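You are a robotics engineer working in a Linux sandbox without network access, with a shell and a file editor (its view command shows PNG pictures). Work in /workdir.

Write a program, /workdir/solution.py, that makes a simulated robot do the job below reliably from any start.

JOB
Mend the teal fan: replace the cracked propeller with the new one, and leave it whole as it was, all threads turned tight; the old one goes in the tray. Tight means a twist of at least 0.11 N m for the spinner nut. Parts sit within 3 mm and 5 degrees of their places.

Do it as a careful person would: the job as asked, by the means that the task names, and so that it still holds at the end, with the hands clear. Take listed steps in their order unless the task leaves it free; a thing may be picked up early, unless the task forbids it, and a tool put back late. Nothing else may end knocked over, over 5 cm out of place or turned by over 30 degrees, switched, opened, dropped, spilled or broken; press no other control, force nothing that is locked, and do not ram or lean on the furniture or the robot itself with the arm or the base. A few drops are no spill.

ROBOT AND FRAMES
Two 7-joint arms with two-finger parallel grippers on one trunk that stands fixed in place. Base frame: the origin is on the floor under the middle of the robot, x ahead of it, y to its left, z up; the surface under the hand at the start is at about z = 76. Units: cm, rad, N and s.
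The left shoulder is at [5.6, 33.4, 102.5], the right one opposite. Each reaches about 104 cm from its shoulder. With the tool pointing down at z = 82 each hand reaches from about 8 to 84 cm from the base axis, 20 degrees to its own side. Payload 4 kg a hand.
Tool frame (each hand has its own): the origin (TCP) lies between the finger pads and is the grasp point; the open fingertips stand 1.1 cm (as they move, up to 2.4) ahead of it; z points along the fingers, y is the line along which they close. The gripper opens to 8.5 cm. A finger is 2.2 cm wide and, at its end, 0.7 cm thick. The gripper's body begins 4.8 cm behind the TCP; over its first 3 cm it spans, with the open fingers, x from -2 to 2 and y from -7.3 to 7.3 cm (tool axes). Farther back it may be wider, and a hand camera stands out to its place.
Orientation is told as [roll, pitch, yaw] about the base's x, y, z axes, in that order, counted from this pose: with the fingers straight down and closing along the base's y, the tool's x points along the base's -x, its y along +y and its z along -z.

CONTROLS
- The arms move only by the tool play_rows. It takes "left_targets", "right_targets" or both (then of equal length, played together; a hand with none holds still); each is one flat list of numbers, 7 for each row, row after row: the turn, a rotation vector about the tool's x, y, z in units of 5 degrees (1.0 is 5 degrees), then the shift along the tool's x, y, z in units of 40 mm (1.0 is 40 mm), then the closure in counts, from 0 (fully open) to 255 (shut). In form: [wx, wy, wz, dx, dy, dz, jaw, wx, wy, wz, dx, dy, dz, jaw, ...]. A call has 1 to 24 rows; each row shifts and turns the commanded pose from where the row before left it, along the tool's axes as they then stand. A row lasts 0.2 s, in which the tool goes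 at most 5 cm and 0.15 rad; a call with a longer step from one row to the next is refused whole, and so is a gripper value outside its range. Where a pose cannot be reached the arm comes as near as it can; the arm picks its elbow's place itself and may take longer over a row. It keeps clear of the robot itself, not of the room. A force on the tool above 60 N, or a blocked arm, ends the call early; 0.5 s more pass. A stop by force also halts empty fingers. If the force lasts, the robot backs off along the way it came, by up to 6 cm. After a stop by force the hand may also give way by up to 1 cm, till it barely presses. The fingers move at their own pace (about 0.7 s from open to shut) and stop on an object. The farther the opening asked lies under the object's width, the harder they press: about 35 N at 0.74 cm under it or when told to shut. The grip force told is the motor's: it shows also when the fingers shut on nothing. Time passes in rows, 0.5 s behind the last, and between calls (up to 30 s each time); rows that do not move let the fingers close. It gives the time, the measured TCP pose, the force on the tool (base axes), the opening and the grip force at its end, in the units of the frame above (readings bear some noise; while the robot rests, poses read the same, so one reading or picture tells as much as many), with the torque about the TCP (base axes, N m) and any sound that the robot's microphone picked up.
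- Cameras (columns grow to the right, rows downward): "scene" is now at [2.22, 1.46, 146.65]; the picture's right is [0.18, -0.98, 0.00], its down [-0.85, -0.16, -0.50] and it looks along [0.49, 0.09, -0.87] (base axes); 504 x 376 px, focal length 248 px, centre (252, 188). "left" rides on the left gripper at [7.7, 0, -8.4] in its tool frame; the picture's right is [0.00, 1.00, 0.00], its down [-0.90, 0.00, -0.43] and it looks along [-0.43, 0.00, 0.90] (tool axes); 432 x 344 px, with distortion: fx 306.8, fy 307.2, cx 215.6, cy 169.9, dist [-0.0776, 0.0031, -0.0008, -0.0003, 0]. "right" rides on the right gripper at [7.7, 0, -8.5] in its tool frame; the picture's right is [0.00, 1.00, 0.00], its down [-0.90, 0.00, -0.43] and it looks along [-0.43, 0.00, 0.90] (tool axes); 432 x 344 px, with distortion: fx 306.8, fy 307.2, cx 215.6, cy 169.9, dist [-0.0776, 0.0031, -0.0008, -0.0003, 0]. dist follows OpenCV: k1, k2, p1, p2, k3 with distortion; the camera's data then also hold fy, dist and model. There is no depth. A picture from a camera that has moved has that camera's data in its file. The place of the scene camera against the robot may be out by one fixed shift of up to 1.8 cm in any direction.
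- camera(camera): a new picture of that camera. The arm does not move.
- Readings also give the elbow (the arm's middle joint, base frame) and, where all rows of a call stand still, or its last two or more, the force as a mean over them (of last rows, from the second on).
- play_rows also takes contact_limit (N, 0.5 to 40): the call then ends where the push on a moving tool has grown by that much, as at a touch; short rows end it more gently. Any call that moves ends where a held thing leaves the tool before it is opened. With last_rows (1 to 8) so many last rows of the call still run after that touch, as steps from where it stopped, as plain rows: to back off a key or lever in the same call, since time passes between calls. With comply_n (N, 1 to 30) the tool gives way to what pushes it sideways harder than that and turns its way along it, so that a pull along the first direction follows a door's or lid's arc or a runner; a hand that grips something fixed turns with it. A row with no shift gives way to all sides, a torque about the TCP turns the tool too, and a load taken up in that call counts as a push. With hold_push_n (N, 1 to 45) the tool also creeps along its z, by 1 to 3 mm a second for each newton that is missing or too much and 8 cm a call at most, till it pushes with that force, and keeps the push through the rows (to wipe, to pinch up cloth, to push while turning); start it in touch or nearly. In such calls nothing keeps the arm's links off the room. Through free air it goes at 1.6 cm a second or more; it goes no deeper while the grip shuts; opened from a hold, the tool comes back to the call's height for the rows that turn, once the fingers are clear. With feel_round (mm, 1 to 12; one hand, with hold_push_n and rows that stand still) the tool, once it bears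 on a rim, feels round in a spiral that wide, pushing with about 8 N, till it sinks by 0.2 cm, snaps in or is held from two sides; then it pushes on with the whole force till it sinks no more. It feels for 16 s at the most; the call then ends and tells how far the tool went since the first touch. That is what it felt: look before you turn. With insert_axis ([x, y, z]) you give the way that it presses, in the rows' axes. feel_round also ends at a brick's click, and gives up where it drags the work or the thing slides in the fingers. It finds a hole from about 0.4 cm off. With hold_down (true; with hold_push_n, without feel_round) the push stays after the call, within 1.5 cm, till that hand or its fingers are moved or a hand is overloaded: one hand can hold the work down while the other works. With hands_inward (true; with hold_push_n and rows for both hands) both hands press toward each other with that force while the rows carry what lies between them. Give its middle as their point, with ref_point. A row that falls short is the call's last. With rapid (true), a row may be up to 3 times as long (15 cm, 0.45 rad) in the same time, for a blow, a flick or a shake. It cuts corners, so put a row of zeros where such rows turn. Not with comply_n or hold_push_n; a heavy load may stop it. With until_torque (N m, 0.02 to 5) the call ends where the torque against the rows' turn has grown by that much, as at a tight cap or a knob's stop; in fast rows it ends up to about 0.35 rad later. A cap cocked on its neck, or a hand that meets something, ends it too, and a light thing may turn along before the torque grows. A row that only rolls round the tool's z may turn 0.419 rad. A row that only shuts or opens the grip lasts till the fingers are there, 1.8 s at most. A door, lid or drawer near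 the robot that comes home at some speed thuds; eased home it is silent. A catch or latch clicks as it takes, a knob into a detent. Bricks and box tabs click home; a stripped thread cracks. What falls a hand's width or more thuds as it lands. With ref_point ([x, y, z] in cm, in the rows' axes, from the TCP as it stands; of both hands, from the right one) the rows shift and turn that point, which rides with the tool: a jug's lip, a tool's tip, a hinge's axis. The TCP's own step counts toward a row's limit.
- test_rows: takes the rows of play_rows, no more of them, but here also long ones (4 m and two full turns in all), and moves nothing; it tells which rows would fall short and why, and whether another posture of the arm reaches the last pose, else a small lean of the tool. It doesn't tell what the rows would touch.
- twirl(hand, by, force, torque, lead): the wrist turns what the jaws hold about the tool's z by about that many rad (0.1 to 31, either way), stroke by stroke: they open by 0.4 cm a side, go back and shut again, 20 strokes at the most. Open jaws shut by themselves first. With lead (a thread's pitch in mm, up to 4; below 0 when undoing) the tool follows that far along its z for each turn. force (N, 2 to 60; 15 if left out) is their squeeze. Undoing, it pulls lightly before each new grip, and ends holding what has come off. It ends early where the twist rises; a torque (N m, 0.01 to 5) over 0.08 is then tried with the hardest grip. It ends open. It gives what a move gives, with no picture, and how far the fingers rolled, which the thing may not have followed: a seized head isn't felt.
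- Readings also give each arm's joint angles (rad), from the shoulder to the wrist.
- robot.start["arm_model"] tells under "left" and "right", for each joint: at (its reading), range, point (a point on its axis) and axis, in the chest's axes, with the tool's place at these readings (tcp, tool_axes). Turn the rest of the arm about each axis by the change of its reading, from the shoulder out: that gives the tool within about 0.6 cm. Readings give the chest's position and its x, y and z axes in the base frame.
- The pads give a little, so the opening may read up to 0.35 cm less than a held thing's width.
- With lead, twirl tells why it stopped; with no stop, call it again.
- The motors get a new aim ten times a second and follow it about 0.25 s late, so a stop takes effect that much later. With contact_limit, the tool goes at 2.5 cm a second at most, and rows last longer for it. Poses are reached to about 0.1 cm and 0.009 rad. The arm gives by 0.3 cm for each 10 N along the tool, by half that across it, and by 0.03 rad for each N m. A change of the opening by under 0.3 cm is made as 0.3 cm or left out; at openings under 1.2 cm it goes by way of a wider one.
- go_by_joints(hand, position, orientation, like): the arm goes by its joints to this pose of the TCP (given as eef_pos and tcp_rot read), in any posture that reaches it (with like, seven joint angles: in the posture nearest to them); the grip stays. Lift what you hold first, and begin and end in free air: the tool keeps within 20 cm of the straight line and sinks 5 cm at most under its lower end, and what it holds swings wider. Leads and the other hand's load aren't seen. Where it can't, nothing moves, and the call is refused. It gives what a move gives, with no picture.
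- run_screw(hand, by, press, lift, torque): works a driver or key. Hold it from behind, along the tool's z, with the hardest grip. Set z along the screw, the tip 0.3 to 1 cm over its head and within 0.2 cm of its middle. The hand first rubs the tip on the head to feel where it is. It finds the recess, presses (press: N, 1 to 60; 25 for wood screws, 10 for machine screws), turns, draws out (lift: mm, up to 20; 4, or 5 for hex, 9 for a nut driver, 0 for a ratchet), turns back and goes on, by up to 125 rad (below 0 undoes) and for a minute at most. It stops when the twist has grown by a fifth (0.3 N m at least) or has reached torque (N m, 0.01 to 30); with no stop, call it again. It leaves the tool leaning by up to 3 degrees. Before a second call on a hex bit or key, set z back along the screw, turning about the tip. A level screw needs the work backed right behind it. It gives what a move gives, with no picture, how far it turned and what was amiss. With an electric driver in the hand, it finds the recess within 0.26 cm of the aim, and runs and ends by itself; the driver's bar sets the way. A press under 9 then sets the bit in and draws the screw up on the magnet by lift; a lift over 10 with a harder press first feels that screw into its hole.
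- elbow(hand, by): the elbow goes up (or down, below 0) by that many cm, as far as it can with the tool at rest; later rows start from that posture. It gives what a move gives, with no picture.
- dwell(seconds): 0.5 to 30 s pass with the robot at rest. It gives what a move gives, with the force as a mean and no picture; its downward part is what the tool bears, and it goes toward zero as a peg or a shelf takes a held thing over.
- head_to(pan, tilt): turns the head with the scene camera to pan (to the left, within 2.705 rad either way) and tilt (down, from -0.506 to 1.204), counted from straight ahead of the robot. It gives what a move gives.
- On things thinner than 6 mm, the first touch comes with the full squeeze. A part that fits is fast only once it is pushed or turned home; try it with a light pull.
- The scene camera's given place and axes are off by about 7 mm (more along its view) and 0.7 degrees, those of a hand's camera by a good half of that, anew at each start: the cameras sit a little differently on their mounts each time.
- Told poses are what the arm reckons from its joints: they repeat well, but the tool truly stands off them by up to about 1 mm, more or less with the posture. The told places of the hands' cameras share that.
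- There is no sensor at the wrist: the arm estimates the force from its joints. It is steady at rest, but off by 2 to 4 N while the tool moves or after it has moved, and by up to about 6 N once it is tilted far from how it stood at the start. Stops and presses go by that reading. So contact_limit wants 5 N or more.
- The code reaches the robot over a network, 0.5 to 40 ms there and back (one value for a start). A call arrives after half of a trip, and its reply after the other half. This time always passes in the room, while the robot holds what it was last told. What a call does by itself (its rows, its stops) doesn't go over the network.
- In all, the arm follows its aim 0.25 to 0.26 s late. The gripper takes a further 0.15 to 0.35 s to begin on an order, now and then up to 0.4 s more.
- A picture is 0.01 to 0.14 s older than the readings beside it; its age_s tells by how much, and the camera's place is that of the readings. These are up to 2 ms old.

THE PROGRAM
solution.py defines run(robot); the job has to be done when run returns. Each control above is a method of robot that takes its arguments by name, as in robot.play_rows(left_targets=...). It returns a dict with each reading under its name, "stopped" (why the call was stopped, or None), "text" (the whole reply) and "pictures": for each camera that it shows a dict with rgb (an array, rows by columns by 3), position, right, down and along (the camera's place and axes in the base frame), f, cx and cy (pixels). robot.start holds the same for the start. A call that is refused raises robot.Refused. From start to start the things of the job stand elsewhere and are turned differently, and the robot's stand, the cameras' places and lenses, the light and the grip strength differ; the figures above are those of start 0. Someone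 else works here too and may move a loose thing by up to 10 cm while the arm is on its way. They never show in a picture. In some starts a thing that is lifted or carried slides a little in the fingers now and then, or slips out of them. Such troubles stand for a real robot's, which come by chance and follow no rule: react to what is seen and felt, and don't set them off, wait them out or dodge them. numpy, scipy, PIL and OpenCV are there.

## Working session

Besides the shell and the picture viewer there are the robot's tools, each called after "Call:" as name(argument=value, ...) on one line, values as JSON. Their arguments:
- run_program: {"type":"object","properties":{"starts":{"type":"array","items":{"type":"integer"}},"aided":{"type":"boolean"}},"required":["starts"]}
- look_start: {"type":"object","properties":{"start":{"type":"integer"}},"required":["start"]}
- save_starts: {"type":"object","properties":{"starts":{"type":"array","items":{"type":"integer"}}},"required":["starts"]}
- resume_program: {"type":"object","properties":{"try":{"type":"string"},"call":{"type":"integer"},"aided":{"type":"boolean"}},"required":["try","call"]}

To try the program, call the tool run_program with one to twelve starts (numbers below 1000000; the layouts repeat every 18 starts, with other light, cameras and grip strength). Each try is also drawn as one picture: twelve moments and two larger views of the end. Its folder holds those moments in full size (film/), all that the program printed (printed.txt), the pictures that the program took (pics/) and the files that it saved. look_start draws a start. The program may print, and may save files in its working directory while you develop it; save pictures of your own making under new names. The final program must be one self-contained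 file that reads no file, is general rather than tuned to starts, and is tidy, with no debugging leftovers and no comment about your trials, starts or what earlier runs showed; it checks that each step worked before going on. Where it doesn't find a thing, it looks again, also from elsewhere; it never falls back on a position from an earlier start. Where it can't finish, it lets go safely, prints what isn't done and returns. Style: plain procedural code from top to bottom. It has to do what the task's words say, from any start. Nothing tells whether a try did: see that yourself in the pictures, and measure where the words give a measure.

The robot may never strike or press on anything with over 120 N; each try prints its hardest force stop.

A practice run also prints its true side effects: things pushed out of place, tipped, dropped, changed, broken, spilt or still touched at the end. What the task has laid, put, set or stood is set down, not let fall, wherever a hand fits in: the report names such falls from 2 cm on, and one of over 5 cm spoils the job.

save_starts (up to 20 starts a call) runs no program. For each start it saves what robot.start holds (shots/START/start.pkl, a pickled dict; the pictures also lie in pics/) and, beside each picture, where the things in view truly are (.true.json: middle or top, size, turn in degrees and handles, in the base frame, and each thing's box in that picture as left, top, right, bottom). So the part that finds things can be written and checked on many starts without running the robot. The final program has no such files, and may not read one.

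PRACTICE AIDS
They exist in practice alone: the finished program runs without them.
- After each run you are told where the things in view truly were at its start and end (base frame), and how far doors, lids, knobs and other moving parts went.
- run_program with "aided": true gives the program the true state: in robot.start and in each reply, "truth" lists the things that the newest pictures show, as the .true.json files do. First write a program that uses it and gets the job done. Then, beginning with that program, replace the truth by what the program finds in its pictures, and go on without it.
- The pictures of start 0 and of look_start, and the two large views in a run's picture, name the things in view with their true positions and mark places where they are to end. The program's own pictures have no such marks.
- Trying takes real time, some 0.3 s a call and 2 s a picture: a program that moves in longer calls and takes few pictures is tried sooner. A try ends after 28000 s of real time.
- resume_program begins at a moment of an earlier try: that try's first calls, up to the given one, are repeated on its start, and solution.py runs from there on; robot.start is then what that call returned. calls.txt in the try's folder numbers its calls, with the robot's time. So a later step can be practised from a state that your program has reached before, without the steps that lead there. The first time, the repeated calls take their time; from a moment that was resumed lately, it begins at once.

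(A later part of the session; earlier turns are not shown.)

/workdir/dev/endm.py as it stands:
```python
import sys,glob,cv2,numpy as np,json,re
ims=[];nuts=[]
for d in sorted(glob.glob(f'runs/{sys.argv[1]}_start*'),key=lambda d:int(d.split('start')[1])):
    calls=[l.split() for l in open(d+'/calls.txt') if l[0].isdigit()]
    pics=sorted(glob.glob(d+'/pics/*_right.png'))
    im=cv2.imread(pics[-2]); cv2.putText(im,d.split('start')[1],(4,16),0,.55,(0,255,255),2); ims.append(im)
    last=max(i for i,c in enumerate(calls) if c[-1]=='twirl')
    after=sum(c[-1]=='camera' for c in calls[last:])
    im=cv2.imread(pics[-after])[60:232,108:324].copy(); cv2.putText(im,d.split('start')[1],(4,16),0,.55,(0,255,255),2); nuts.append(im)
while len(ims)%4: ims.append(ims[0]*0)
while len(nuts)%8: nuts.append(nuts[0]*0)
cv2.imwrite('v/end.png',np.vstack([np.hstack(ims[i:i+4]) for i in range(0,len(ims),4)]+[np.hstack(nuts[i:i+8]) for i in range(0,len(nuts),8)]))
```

Call:
run_program(starts=[129,130,131,132,133,134,135,136,137,138,139,140])

```text
start 129: the program ran to its end; ended at 1162 s after 377 calls; force stops 0; side effects: none; picture: runs/046_start129/film.png
truly, at the start (base frame, cm): teal fan middle [40.7, -15.8, 84.8], turned -83.0 degrees; new propeller middle [34.9, -46.8, 77.5], turned -146.0 degrees; wire dome middle [40.7, -15.8, 94.5], turned -83.0 degrees; spinner nut middle [39.8, -15.9, 93.4], turned -83.0 degrees; push-on clip middle [52.4, -14.3, 93.3], turned -83.0 degrees; push-on clip middle [32.1, -5.8, 93.3], turned -83.0 degrees; push-on clip middle [34.9, -27.6, 93.3], turned -83.0 degrees; cracked propeller middle [39.9, -16.8, 90.7], turned -83.0 degrees; tray top [31.2, 19.6, 76.4], turned -89.0 degrees; teal fan leaflet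 middle [71.6, -1.6, 89.3], turned -90.0 degrees; test block lid middle [52.2, 25.0, 79.0], turned to -0.0 degrees (shut 0.0, open 100.0); quick-connect test block middle [53.0, 25.0, 78.1], turned -90.0 degrees; tray middle [31.2, 19.6, 77.7], turned -89.0 degrees
truly, at the end (base frame, cm): teal fan middle [40.8, -16.0, 84.8], turned -82.0 degrees; new propeller middle [39.0, -15.8, 90.7], turned 157.0 degrees; wire dome middle [40.8, -15.9, 94.5], turned -82.0 degrees; push-on clip middle [52.5, -14.4, 93.3], turned -92.0 degrees; push-on clip middle [32.1, -6.0, 93.3], turned -84.0 degrees; push-on clip middle [35.0, -27.8, 93.3], turned -82.0 degrees; cracked propeller middle [31.4, 18.5, 77.9], turned -87.0 degrees; tray top [31.2, 19.6, 76.4], turned -89.0 degrees; new white capacitor middle [48.1, 48.7, 76.9], turned -70.0 degrees; new black capacitor middle [55.3, 51.9, 76.9], turned -20.0 degrees; test block lid middle [52.2, 25.0, 79.0], turned to -0.0 degrees (shut 0.0, open 100.0); capacitor meter middle [58.0, 60.0, 78.3], turned -90.0 degrees; red motor lead middle [70.5, -49.7, 83.2]; quick-connect test block middle [53.0, 25.0, 78.1], turned -90.0 degrees; taped splice middle [66.4, -60.7, 76.5], turned -90.0 degrees; fan head middle [76.9, -50.4, 86.1], turned to 0.1 degrees (shut 0.0, open 35.0)
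truly, parts that move: test block lid turns from 0 (shut) to 100 (open) degrees: -0 at the start, -0 to -0 on the way, -0 at the end; fan head turns from 0 (shut) to 35 (open) degrees: 0.1 at the start, 0.1 to 0.1 on the way, 0.1 at the end; fan rotor turns from 0 (shut) to 360 (open) degrees: -0 at the start, -0 to -0 on the way, -0 at the end
The fan is mended.

start 130: the program ran to its end; ended at 1198 s after 385 calls; force stops 0; side effects: none; picture: runs/046_start130/film.png
truly, at the start (base frame, cm): teal fan middle [46.5, 3.1, 84.8], turned -94.0 degrees; new propeller middle [40.3, -25.2, 77.5], turned -133.0 degrees; wire dome middle [46.5, 3.1, 94.5], turned -94.0 degrees; spinner nut middle [45.5, 3.2, 93.4], turned -94.0 degrees; push-on clip middle [58.2, 2.2, 93.3], turned -94.0 degrees; push-on clip middle [40.0, 14.6, 93.3], turned -94.0 degrees; push-on clip middle [38.4, -7.3, 93.3], turned -94.0 degrees; cracked propeller middle [45.5, 2.2, 90.7], turned -94.0 degrees; tray top [37.1, 30.4, 76.4], turned -95.0 degrees; tray middle [37.1, 30.4, 77.7], turned -95.0 degrees
truly, at the end (base frame, cm): teal fan middle [46.5, 3.1, 84.8], turned -95.0 degrees; new propeller middle [45.5, 2.2, 90.7], turned -94.0 degrees; wire dome middle [46.4, 3.1, 94.5], turned -95.0 degrees; push-on clip middle [58.2, 2.1, 93.3], turned -74.0 degrees; push-on clip middle [40.1, 14.7, 93.3], turned -95.0 degrees; push-on clip middle [38.3, -7.3, 93.3], turned -94.0 degrees; cracked propeller middle [37.1, 29.4, 77.9], turned -95.0 degrees; tray top [37.1, 30.4, 76.4], turned -95.0 degrees; test block lid middle [57.3, 40.0, 79.0], turned to -0.0 degrees (shut 0.0, open 100.0); quick-connect test block middle [58.0, 40.0, 78.1],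 turned -90.0 degrees; tray middle [37.1, 30.4, 77.7], turned -95.0 degrees; new white capacitor middle [53.1, 63.7, 76.9], turned -70.0 degrees; red motor lead middle [75.5, -34.7, 83.2]; new black capacitor middle [60.3, 66.9, 76.9], turned -20.0 degrees; taped splice middle [71.4, -45.7, 76.5], turned -90.0 degrees
truly, parts that move: test block lid turns from 0 (shut) to 100 (open) degrees: -0 at the start, -0 to -0 on the way, -0 at the end; fan head turns from 0 (shut) to 35 (open) degrees: 0.1 at the start, 0.1 to 0.1 on the way, 0.1 at the end; fan rotor turns from 0 (shut) to 360 (open) degrees: -0 at the start, -0 to -0 on the way, -0 at the end
The fan is mended.

start 131: the program ran to its end; ended at 1163 s after 368 calls; force stops 0; side effects: none; picture: runs/046_start131/film.png
truly, at the start (base frame, cm): teal fan middle [47.7, -7.7, 84.8], turned -74.0 degrees; new propeller middle [47.5, -39.1, 77.5], turned 40.0 degrees; wire dome middle [47.7, -7.7, 94.5], turned -74.0 degrees; spinner nut middle [46.8, -8.0, 93.4], turned -74.0 degrees; push-on clip middle [59.1, -4.6, 93.3], turned -74.0 degrees; push-on clip middle [37.7, 0.9, 93.3], turned -74.0 degrees; push-on clip middle [43.7, -20.3, 93.3], turned -74.0 degrees; cracked propeller middle [47.1, -8.9, 90.7], turned -74.0 degrees; tray top [41.1, 22.2, 76.4], turned -91.0 degrees; tray middle [41.1, 22.2, 77.7], turned -91.0 degrees
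truly, at the end (base frame, cm): teal fan middle [47.7, -7.8, 84.8], turned -74.0 degrees; new propeller middle [47.5, -7.3, 90.7], turned 46.0 degrees; wire dome middle [47.8, -7.8, 94.5], turned -74.0 degrees; push-on clip middle [59.1, -4.5, 93.3], turned -74.0 degrees; push-on clip middle [37.7, 0.8, 93.3], turned -75.0 degrees; push-on clip middle [43.8, -20.4, 93.3], turned -73.0 degrees; cracked propeller middle [41.6, 21.0, 77.9], turned -74.0 degrees; tray top [41.1, 22.2, 76.4], turned -91.0 degrees; new white capacitor middle [58.1, 53.7, 76.9], turned -70.0 degrees; test block lid middle [62.3, 30.0, 79.0], turned to -0.0 degrees (shut 0.0, open 100.0); tray middle [41.1, 22.2, 77.7], turned -91.0 degrees; quick-connect test block middle [63.0, 30.0, 78.1], turned -90.0 degrees; new black capacitor middle [65.3, 56.9, 76.9], turned -20.0 degrees
truly, parts that move: test block lid turns from 0 (shut) to 100 (open) degrees: -0 at the start, -0 to -0 on the way, -0 at the end; fan head turns from 0 (shut) to 35 (open) degrees: 0.1 at the start, 0.1 to 0.1 on the way, 0.1 at the end; fan rotor turns from 0 (shut) to 360 (open) degrees: -0 at the start, -0 to -0 on the way, -0 at the end
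The fan is mended.

start 132: the program ran to its end; ended at 1286 s after 424 calls; force stops 0; side effects: none; picture: runs/046_start132/film.png
truly, at the start (base frame, cm): teal fan middle [37.1, -16.5, 84.8], turned -83.0 degrees; new propeller middle [40.0, -47.3, 77.5], turned 139.0 degrees; wire dome middle [37.1, -16.5, 94.5], turned -83.0 degrees; spinner nut middle [36.2, -16.6, 93.4], turned -83.0 degrees; push-on clip middle [48.8, -15.1, 93.3], turned -83.0 degrees; push-on clip middle [28.6, -6.5, 93.3], turned -83.0 degrees; push-on clip middle [31.2, -28.3, 93.3], turned -83.0 degrees; cracked propeller middle [36.3, -17.6, 90.7], turned -83.0 degrees; tray top [32.3, 11.0, 76.4], turned -84.0 degrees; teal fan leaflet middle [70.9, -11.0, 89.3], turned -93.0 degrees; test block lid middle [52.2, 20.0, 79.0], turned to -0.0 degrees (shut 0.0, open 100.0); tray middle [32.3, 11.0, 77.7], turned -84.0 degrees; quick-connect test block middle [53.0, 20.0, 78.1], turned -90.0 degrees
truly, at the end (base frame, cm): teal fan middle [37.1, -16.6, 84.8], turned -83.0 degrees; new propeller middle [35.3, -16.3, 90.7], turned 157.0 degrees; wire dome middle [37.1, -16.6, 94.5], turned -84.0 degrees; push-on clip middle [48.8, -15.2, 93.3], turned -83.0 degrees; push-on clip middle [28.6, -6.5, 93.3], turned -83.0 degrees; push-on clip middle [31.2, -28.3, 93.3], turned -82.0 degrees; cracked propeller middle [32.6, 9.9, 77.9], turned -84.0 degrees; tray top [32.3, 11.0, 76.4], turned -84.0 degrees; new white capacitor middle [48.1, 43.7, 76.9], turned -70.0 degrees; new black capacitor middle [55.3, 46.9, 76.9], turned -20.0 degrees; capacitor meter middle [58.0, 55.0, 78.3], turned -90.0 degrees; red motor lead middle [70.5, -54.7, 83.2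]; insulating tape middle [47.0, 65.0, 76.9], turned -90.0 degrees; test block lid middle [52.2, 20.0, 79.0], turned to -0.0 degrees (shut 0.0, open 100.0); fan head middle [76.9, -55.4, 86.1], turned to 0.1 degrees (shut 0.0, open 35.0); taped splice middle [66.4, -65.7, 76.5], turned -90.0 degrees
truly, parts that move: test block lid turns from 0 (shut) to 100 (open) degrees: -0 at the start, -0 to -0 on the way, -0 at the end; fan head turns from 0 (shut) to 35 (open) degrees: 0.1 at the start, 0.1 to 0.1 on the way, 0.1 at the end; fan rotor turns from 0 (shut) to 360 (open) degrees: -0 at the start, -0 to -0 on the way, -0 at the end
Setback: the dome has slid in the fingers
The fan is mended.

start 133: the program ran to its end; ended at 1214 s after 384 calls; force stops 0; side effects: none; picture: runs/046_start133/film.png
truly, at the start (base frame, cm): teal fan middle [34.6, -21.4, 84.8], turned -96.0 degrees; new propeller middle [40.6, -51.3, 77.5], turned 1.0 degrees; wire dome middle [34.6, -21.4, 94.5], turned -96.0 degrees; spinner nut middle [33.6, -21.3, 93.4], turned -96.0 degrees; push-on clip middle [46.3, -22.6, 93.3], turned -96.0 degrees; push-on clip middle [28.4, -9.7, 93.3], turned -96.0 degrees; push-on clip middle [26.2, -31.6, 93.3], turned -96.0 degrees; cracked propeller middle [33.5, -22.3, 90.7], turned -96.0 degrees; tray top [32.5, 9.3, 76.4], turned -90.0 degrees; teal fan leaflet middle [71.3, -8.5, 89.3], turned -92.0 degrees; tray middle [32.5, 9.3, 77.7], turned -90.0 degrees; test block lid middle [52.2, 20.0, 79.0], turned to -0.0 degrees (shut 0.0, open 100.0)
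truly, at the end (base frame, cm): teal fan middle [34.6, -21.5, 84.8], turned -95.0 degrees; new propeller middle [34.6, -21.0, 90.7], turned 25.0 degrees; wire dome middle [34.6, -21.5, 94.5], turned -95.0 degrees; push-on clip middle [46.3, -22.5, 93.3], turned -95.0 degrees; push-on clip middle [28.3, -9.8, 93.3], turned -96.0 degrees; push-on clip middle [26.3, -31.7, 93.3], turned -95.0 degrees; cracked propeller middle [32.3, 8.3, 77.9], turned -95.0 degrees; tray top [32.5, 9.3, 76.4], turned -90.0 degrees; meter test key middle [50.8, 55.0, 79.8], slid to -0.0 (shut 0.0, open 0.2); new white capacitor middle [48.1, 43.7, 76.9], turned -70.0 degrees; new black capacitor middle [55.3, 46.9, 76.9], turned -20.0 degrees; capacitor meter middle [58.0, 55.0, 78.3], turned -90.0 degrees; red motor lead middle [70.5, -54.7, 83.2]; test block lid middle [52.2, 20.0, 79.0], turned to -0.0 degrees (shut 0.0, open 100.0); taped splice middle [66.4, -65.7, 76.5], turned -90.0 degrees; fan head middle [76.9, -55.4, 86.1], turned to 0.1 degrees (shut 0.0, open 35.0)
truly, parts that move: test block lid turns from 0 (shut) to 100 (open) degrees: -0 at the start, -0 to -0 on the way, -0 at the end; fan head turns from 0 (shut) to 35 (open) degrees: 0.1 at the start, 0.1 to 0.1 on the way, 0.1 at the end; meter test key slides from 0 (shut) to 2 (open) mm: -0 at the start, -0 to -0 on the way, -0 at the end; fan rotor turns from 0 (shut) to 360 (open) degrees: -0 at the start, -0 to -0 on the way, -0 at the end
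The fan is mended.

start 134: the program ran to its end; ended at 1172 s after 372 calls; force stops 0; side effects: none; picture: runs/046_start134/film.png
truly, at the start (base frame, cm): teal fan middle [40.6, -0.7, 84.8], turned -98.0 degrees; new propeller middle [40.5, -31.7, 77.5], turned -122.0 degrees; wire dome middle [40.6, -0.7, 94.5], turned -98.0 degrees; spinner nut middle [39.7, -0.5, 93.4], turned -98.0 degrees; push-on clip middle [52.3, -2.2, 93.3], turned -98.0 degrees; push-on clip middle [34.8, 11.2, 93.3], turned -98.0 degrees; push-on clip middle [31.9, -10.6, 93.3], turned -98.0 degrees; cracked propeller middle [39.6, -1.5, 90.7], turned -98.0 degrees; tray top [37.0, 31.4, 76.4], turned -84.0 degrees; tray middle [37.0, 31.4, 77.7], turned -84.0 degrees; test block lid middle [57.3, 40.0, 79.0], turned to -0.0 degrees (shut 0.0, open 100.0); quick-connect test block middle [58.0, 40.0, 78.1], turned -90.0 degrees
truly, at the end (base frame, cm): teal fan middle [40.4, -0.7, 84.8], turned -99.0 degrees; new propeller middle [39.4, -1.6, 90.7], turned -97.0 degrees; wire dome middle [40.5, -0.7, 94.5], turned -99.0 degrees; push-on clip middle [52.1, -2.5, 93.3], turned -99.0 degrees; push-on clip middle [34.9, 11.2, 93.3], turned -99.0 degrees; push-on clip middle [31.6, -10.5, 93.3], turned -98.0 degrees; cracked propeller middle [36.7, 30.3, 77.9], turned -98.0 degrees; tray top [37.0, 31.4, 76.4], turned -84.0 degrees; test block lid middle [57.3, 40.0, 79.0], turned to -0.0 degrees (shut 0.0, open 100.0); quick-connect test block middle [58.0, 40.0, 78.1], turned -90.0 degrees; tray middle [37.0, 31.4, 77.7], turned -84.0 degrees; new white capacitor middle [53.1, 63.7, 76.9], turned -70.0 degrees; red motor lead middle [75.5,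 -34.7, 83.2]; new black capacitor middle [60.3, 66.9, 76.9], turned -20.0 degrees; taped splice middle [71.4, -45.7, 76.5], turned -90.0 degrees
truly, parts that move: test block lid turns from 0 (shut) to 100 (open) degrees: -0 at the start, -0 to -0 on the way, -0 at the end; fan head turns from 0 (shut) to 35 (open) degrees: 0.1 at the start, 0.1 to 0.1 on the way, 0.1 at the end; fan rotor turns from 0 (shut) to 360 (open) degrees: -0 at the start, -0 to -0 on the way, -0 at the end
The fan is mended.

start 135: the program ran to its end; ended at 1187 s after 372 calls; force stops 0; side effects: none; picture: runs/046_start135/film.png
truly, at the start (base frame, cm): teal fan middle [47.7, -13.6, 84.8], turned -74.0 degrees; new propeller middle [46.6, -42.8, 77.5], turned -177.0 degrees; wire dome middle [47.7, -13.6, 94.5], turned -74.0 degrees; spinner nut middle [46.8, -13.8, 93.4], turned -74.0 degrees; push-on clip middle [59.0, -10.4, 93.3], turned -74.0 degrees; push-on clip middle [37.7, -5.0, 93.3], turned -74.0 degrees; push-on clip middle [43.7, -26.2, 93.3], turned -74.0 degrees; cracked propeller middle [47.1, -14.8, 90.7], turned -74.0 degrees; tray top [42.1, 17.1, 76.4], turned -93.0 degrees; tray middle [42.1, 17.1, 77.7], turned -93.0 degrees
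truly, at the end (base frame, cm): teal fan middle [47.7, -13.7, 84.8], turned -77.0 degrees; new propeller middle [45.9, -13.6, 90.7], turned 161.0 degrees; wire dome middle [47.8, -13.7, 94.5], turned -77.0 degrees; push-on clip middle [38.1, -4.6, 93.3], turned -74.0 degrees; push-on clip middle [43.1, -26.0, 93.3], turned -73.0 degrees; cracked propeller middle [42.6, 16.0, 77.9], turned -74.0 degrees; tray top [42.1, 17.1, 76.4], turned -93.0 degrees; new white capacitor middle [58.1, 48.7, 76.9], turned -70.0 degrees; new black capacitor middle [65.3, 51.9, 76.9], turned -20.0 degrees; test block lid middle [62.2, 25.0, 79.0], turned to -0.0 degrees (shut 0.0, open 100.0); capacitor meter middle [68.0, 60.0, 78.3], turned -90.0 degrees; quick-connect test block middle [63.0, 25.0, 78.1], turned -90.0 degrees; insulating tape middle [57.0, 70.0, 76.9], turned -90.0 degrees; tray middle [42.1, 17.1, 77.7], turned -93.0 degrees
truly, parts that move: test block lid turns from 0 (shut) to 100 (open) degrees: -0 at the start, -0 to -0 on the way, -0 at the end; fan head turns from 0 (shut) to 35 (open) degrees: 0.1 at the start, 0.1 to 0.1 on the way, 0.1 at the end; fan rotor turns from 0 (shut) to 360 (open) degrees: -0 at the start, -0 to -0 on the way, -0 at the end
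The fan is mended.

start 136: the program ran to its end; ended at 1180 s after 376 calls; force stops 0; side effects: none; picture: runs/046_start136/film.png
truly, at the start (base frame, cm): teal fan middle [35.8, -13.1, 84.8], turned -111.0 degrees; new propeller middle [39.7, -49.9, 77.5], turned 28.0 degrees; wire dome middle [35.8, -13.2, 94.5], turned -111.0 degrees; push-on clip middle [46.8, -17.3, 93.3], turned -111.0 degrees; push-on clip middle [32.9, -0.3, 93.3], turned -111.0 degrees; push-on clip middle [25.1, -20.8, 93.3], turned -111.0 degrees; cracked propeller middle [34.6, -13.7, 90.7], turned -111.0 degrees; tray top [32.8, 17.8, 76.4], turned -93.0 degrees; teal fan leaflet middle [72.0, -1.2, 89.3], turned -90.0 degrees; test block lid middle [52.2, 25.0, 79.0], turned to -0.0 degrees (shut 0.0, open 100.0); quick-connect test block middle [53.0, 25.0, 78.1], turned -90.0 degrees; tray middle [32.8, 17.8, 77.7], turned -93.0 degrees
truly, at the end (base frame, cm): teal fan middle [35.8, -13.2, 84.8], turned -111.0 degrees; new propeller middle [35.9, -12.7, 90.7], turned 9.0 degrees; wire dome middle [35.8, -13.2, 94.5], turned -111.0 degrees; push-on clip middle [46.8, -17.4, 93.3], turned -111.0 degrees; push-on clip middle [33.0, -0.3, 93.3], turned -113.0 degrees; push-on clip middle [25.0, -20.8, 93.3], turned -110.0 degrees; cracked propeller middle [32.6, 16.9, 77.9], turned -111.0 degrees; tray top [32.8, 17.8, 76.4], turned -93.0 degrees; new white capacitor middle [48.1, 48.7, 76.9], turned -70.0 degrees; new black capacitor middle [55.3, 51.9, 76.9], turned -20.0 degrees; test block lid middle [52.2, 25.0, 79.0], turned to -0.0 degrees (shut 0.0, open 100.0); red motor lead middle [70.5, -49.7, 83.2]; capacitor meter middle [58.0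, 60.0, 78.3], turned -90.0 degrees; quick-connect test block middle [53.0, 25.0, 78.1], turned -90.0 degrees; fan head middle [76.9, -50.4, 86.1], turned to 0.1 degrees (shut 0.0, open 35.0); taped splice middle [66.4, -60.7, 76.5], turned -90.0 degrees
truly, parts that move: test block lid turns from 0 (shut) to 100 (open) degrees: -0 at the start, -0 to -0 on the way, -0 at the end; fan head turns from 0 (shut) to 35 (open) degrees: 0.1 at the start, 0.1 to 0.1 on the way, 0.1 at the end; fan rotor turns from 0 (shut) to 360 (open) degrees: -0 at the start, -0 to -0 on the way, -0 at the end
The fan is mended.

start 137: the program ran to its end; ended at 1164 s after 373 calls; force stops 0; side effects: none; picture: runs/046_start137/film.png
truly, at the start (base frame, cm): teal fan middle [39.1, -7.2, 84.8], turned -93.0 degrees; new propeller middle [37.6, -43.1, 77.5], turned 40.0 degrees; wire dome middle [39.1, -7.2, 94.5], turned -93.0 degrees; spinner nut middle [38.2, -7.2, 93.4], turned -93.0 degrees; push-on clip middle [50.9, -7.8, 93.3], turned -93.0 degrees; push-on clip middle [32.4, 4.2, 93.3], turned -93.0 degrees; push-on clip middle [31.3, -17.8, 93.3], turned -93.0 degrees; cracked propeller middle [38.1, -8.1, 90.7], turned -93.0 degrees; tray top [32.4, 19.5, 76.4], turned -92.0 degrees; tray middle [32.4, 19.5, 77.7], turned -92.0 degrees; test block lid middle [52.3, 30.0, 79.0], turned to -0.0 degrees (shut 0.0, open 100.0); quick-connect test block middle [53.0, 30.0, 78.1], turned -90.0 degrees; teal fan leaflet middle [71.8, 0.1, 89.3], turned -90.0 degrees
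truly, at the end (base frame, cm): teal fan middle [39.0, -7.2, 84.8], turned -93.0 degrees; new propeller middle [38.9, -6.7, 90.7], turned 28.0 degrees; wire dome middle [39.1, -7.3, 94.5], turned -93.0 degrees; push-on clip middle [50.8, -7.9, 93.3], turned -93.0 degrees; push-on clip middle [32.3, 4.1, 93.3], turned -94.0 degrees; push-on clip middle [31.2, -17.8, 93.3], turned -93.0 degrees; cracked propeller middle [32.4, 18.3, 77.9], turned -93.0 degrees; tray top [32.4, 19.5, 76.4], turned -92.0 degrees; new white capacitor middle [48.1, 53.7, 76.9], turned -70.0 degrees; test block lid middle [52.3, 30.0, 79.0], turned to -0.0 degrees (shut 0.0, open 100.0); meter test key middle [50.8, 65.0, 79.8], slid to -0.0 (shut 0.0, open 0.2); new black capacitor middle [55.3, 56.9, 76.9], turned -20.0 degrees; quick-connect test block middle [53.0, 30.0, 78.1], turned -90.0 degrees; red motor lead middle [70.5, -44.7, 83.2]; capacitor meter middle [58.0, 65.0, 78.3], turned -90.0 degrees; fan head middle [76.9, -45.4, 86.1], turned to 0.1 degrees (shut 0.0, open 35.0)
truly, parts that move: test block lid turns from 0 (shut) to 100 (open) degrees: -0 at the start, -0 to -0 on the way, -0 at the end; fan head turns from 0 (shut) to 35 (open) degrees: 0.1 at the start, 0.1 to 0.1 on the way, 0.1 at the end; meter test key slides from 0 (shut) to 2 (open) mm: -0 at the start, -0 to -0 on the way, -0 at the end; fan rotor turns from 0 (shut) to 360 (open) degrees: -0 at the start, -0 to -0 on the way, -0 at the end
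The fan is mended.

start 138: the program ran to its end; ended at 1194 s after 392 calls; force stops 0; side effects: none; picture: runs/046_start138/film.png
truly, at the start (base frame, cm): teal fan middle [43.4, -18.4, 84.8], turned -80.0 degrees; new propeller middle [45.5, -48.7, 77.5], turned 44.0 degrees; wire dome middle [43.4, -18.4, 94.5], turned -80.0 degrees; push-on clip middle [55.0, -16.3, 93.3], turned -80.0 degrees; push-on clip middle [34.3, -8.9, 93.3], turned -80.0 degrees; push-on clip middle [38.2, -30.5, 93.3], turned -80.0 degrees; cracked propeller middle [42.7, -19.5, 90.7], turned -80.0 degrees; tray top [37.4, 9.8, 76.4], turned -94.0 degrees; teal fan leaflet middle [76.9, -5.6, 89.3], turned -90.0 degrees; test block lid middle [57.2, 20.0, 79.0], turned to -0.0 degrees (shut 0.0, open 100.0); tray middle [37.4, 9.8, 77.7], turned -94.0 degrees; quick-connect test block middle [58.0, 20.0, 78.1], turned -90.0 degrees
truly, at the end (base frame, cm): teal fan middle [43.3, -18.4, 84.8], turned -79.0 degrees; new propeller middle [43.1, -18.0, 90.7], turned 40.0 degrees; wire dome middle [43.3, -18.4, 94.5], turned -80.0 degrees; push-on clip middle [54.9, -16.3, 93.3], turned -80.0 degrees; push-on clip middle [34.1, -9.0, 93.3], turned -80.0 degrees; push-on clip middle [38.2, -30.6, 93.3], turned -76.0 degrees; cracked propeller middle [37.5, 8.7, 77.9], turned -79.0 degrees; tray top [37.4, 9.8, 76.4], turned -94.0 degrees; new white capacitor middle [53.1, 43.7, 76.9], turned -70.0 degrees; new black capacitor middle [60.3, 46.9, 76.9], turned -20.0 degrees; capacitor meter middle [63.0, 55.0, 78.3], turned -90.0 degrees; insulating tape middle [52.0, 65.0, 76.9], turned -90.0 degrees; red motor lead middle [75.5, -54.7, 83.2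]; test block lid middle [57.2, 20.0, 79.0], turned to -0.0 degrees (shut 0.0, open 100.0); quick-connect test block middle [58.0, 20.0, 78.1], turned -90.0 degrees; taped splice middle [71.4, -65.7, 76.5], turned -90.0 degrees
truly, parts that move: test block lid turns from 0 (shut) to 100 (open) degrees: -0 at the start, -0 to -0 on the way, -0 at the end; fan head turns from 0 (shut) to 35 (open) degrees: 0.1 at the start, 0.1 to 0.1 on the way, 0.1 at the end; fan rotor turns from 0 (shut) to 360 (open) degrees: -0 at the start, -0 to -0 on the way, -0 at the end
The fan is mended.

start 139: the program ran to its end; ended at 1177 s after 380 calls; force stops 0; side effects: none; picture: runs/046_start139/film.png
truly, at the start (base frame, cm): teal fan middle [49.6, -10.9, 84.8], turned -86.0 degrees; new propeller middle [42.0, -40.5, 77.5], turned -49.0 degrees; wire dome middle [49.7, -10.9, 94.5], turned -86.0 degrees; spinner nut middle [48.7, -11.0, 93.4], turned -86.0 degrees; push-on clip middle [41.7, -0.4, 93.3], turned -86.0 degrees; push-on clip middle [43.1, -22.4, 93.3], turned -86.0 degrees; cracked propeller middle [48.8, -12.0, 90.7], turned -86.0 degrees; tray top [37.3, 23.5, 76.4], turned -87.0 degrees; tray middle [37.3, 23.5, 77.7], turned -87.0 degrees
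truly, at the end (base frame, cm): teal fan middle [49.6, -10.9, 84.8], turned -86.0 degrees; new propeller middle [48.8, -12.0, 90.7], turned -87.0 degrees; wire dome middle [49.8, -10.9, 94.5], turned -86.0 degrees; push-on clip middle [41.6, -0.5, 93.3], turned -90.0 degrees; push-on clip middle [43.2, -22.4, 93.3], turned -85.0 degrees; cracked propeller middle [37.6, 22.4, 77.9], turned -87.0 degrees; tray top [37.3, 23.5, 76.4], turned -87.0 degrees; new white capacitor middle [53.1, 53.7, 76.9], turned -70.0 degrees; test block lid middle [57.3, 30.0, 79.0], turned to -0.0 degrees (shut 0.0, open 100.0); new black capacitor middle [60.3, 56.9, 76.9], turned -20.0 degrees; quick-connect test block middle [58.0, 30.0, 78.1], turned -90.0 degrees; tray middle [37.3, 23.5, 77.7], turned -87.0 degrees; red motor lead middle [75.5, -44.7, 83.2]; capacitor meter middle [63.0, 65.0, 78.3], turned -90.0 degrees; taped splice middle [71.4, -55.7, 76.5], turned -90.0 degrees
truly, parts that move: test block lid turns from 0 (shut) to 100 (open) degrees: -0 at the start, -0 to -0 on the way, -0 at the end; fan head turns from 0 (shut) to 35 (open) degrees: 0.1 at the start, 0.1 to 0.1 on the way, 0.1 at the end; fan rotor turns from 0 (shut) to 360 (open) degrees: -0 at the start, -0 to -0 on the way, -0 at the end
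The fan is mended.

start 140: the program ran to its end; ended at 1171 s after 370 calls; force stops 0; side effects: none; picture: runs/046_start140/film.png
truly, at the start (base frame, cm): teal fan middle [43.6, -2.6, 84.8], turned -105.0 degrees; new propeller middle [37.3, -32.1, 77.5], turned -112.0 degrees; wire dome middle [43.6, -2.6, 94.5], turned -105.0 degrees; spinner nut middle [42.7, -2.4, 93.4], turned -105.0 degrees; push-on clip middle [55.0, -5.7, 93.3], turned -105.0 degrees; push-on clip middle [39.5, 9.9, 93.3], turned -105.0 degrees; push-on clip middle [33.7, -11.4, 93.3], turned -105.0 degrees; cracked propeller middle [42.5, -3.3, 90.7], turned -105.0 degrees; tray top [37.0, 28.6, 76.4], turned -94.0 degrees; tray middle [37.0, 28.6, 77.7], turned -94.0 degrees; test block lid middle [57.3, 35.0, 79.0], turned to -0.0 degrees (shut 0.0, open 100.0); quick-connect test block middle [58.0, 35.0, 78.1], turned -90.0 degrees
truly, at the end (base frame, cm): teal fan middle [43.5, -2.7, 84.8], turned -107.0 degrees; new propeller middle [42.3, -3.4, 90.7], turned -108.0 degrees; wire dome middle [43.5, -2.7, 94.5], turned -107.0 degrees; push-on clip middle [54.8, -6.1, 93.3], turned -106.0 degrees; push-on clip middle [39.7, 9.9, 93.3], turned -107.0 degrees; push-on clip middle [33.4, -11.1, 93.3], turned -106.0 degrees; cracked propeller middle [36.7, 27.6, 77.9], turned -106.0 degrees; tray top [37.0, 28.6, 76.4], turned -94.0 degrees; test block lid middle [57.3, 35.0, 79.0], turned to -0.0 degrees (shut 0.0, open 100.0); new white capacitor middle [53.1, 58.7, 76.9], turned -70.0 degrees; quick-connect test block middle [58.0, 35.0, 78.1], turned -90.0 degrees; tray middle [37.0, 28.6, 77.7], turned -94.0 degrees; new black capacitor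 middle [60.3, 61.9, 76.9], turned -20.0 degrees; red motor lead middle [75.5, -39.7, 83.2]; taped splice middle [71.4, -50.7, 76.5], turned -90.0 degrees
truly, parts that move: test block lid turns from 0 (shut) to 100 (open) degrees: -0 at the start, -0 to -0 on the way, -0 at the end; fan head turns from 0 (shut) to 35 (open) degrees: 0.1 at the start, 0.1 to 0.1 on the way, 0.1 at the end; fan rotor turns from 0 (shut) to 360 (open) degrees: -0 at the start, -0 to -0 on the way, -0 at the end
The fan is mended.
```

```bash
cd /workdir && python3 dev/endm.py 046; cat runs/046_*/printed.txt | sort | uniq -c; cmp solution.py runs/046_start140/solution.py && cmp solution.py dev/final_v12.py && echo same
```

```text
      1 Setback: the dome has slid in the fingers
     12 The fan is mended.
same
```

View /workdir/v/end.png

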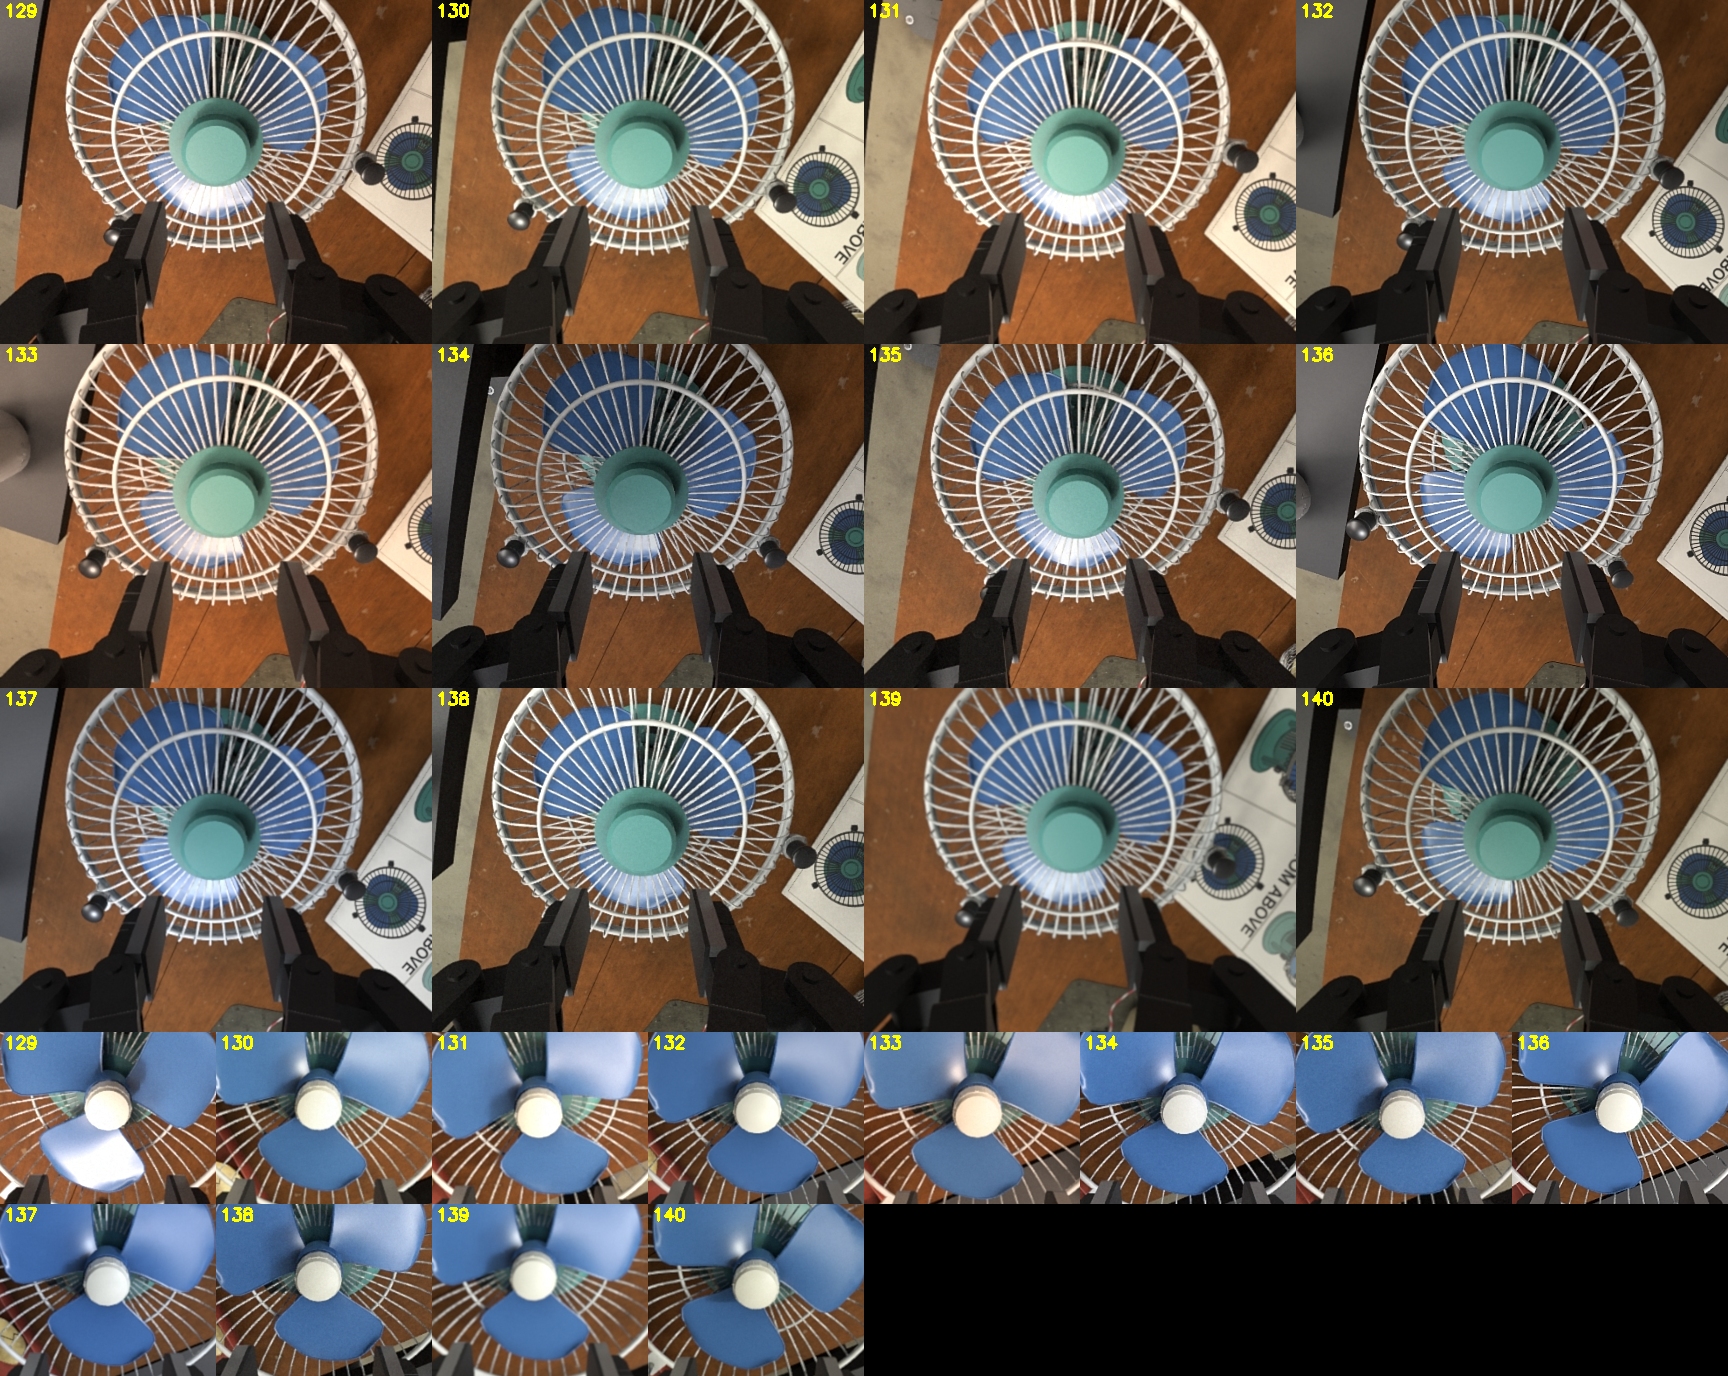

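View /workdir/runs/046_start132/film.png

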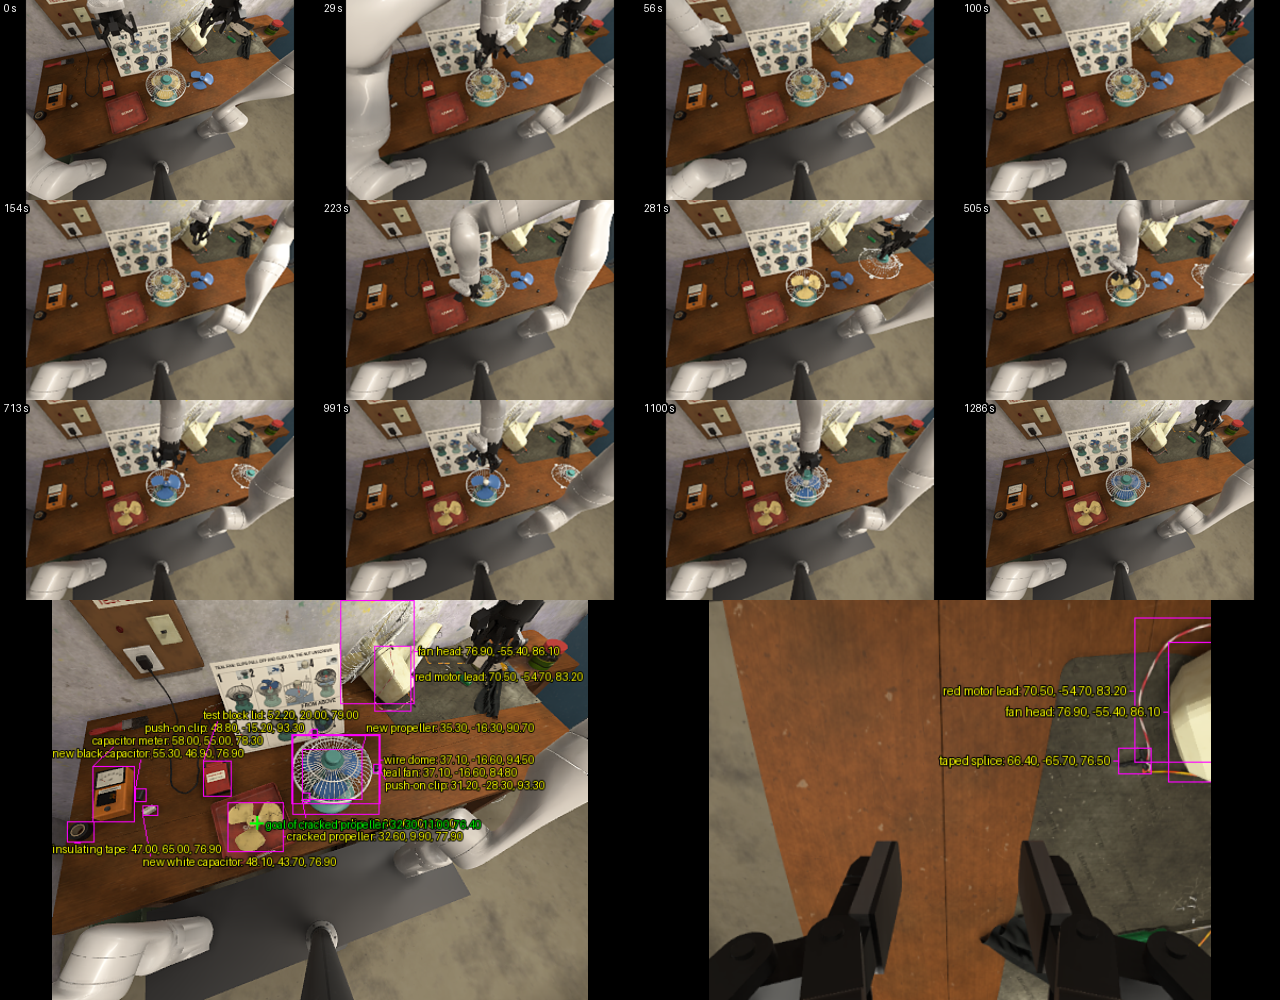

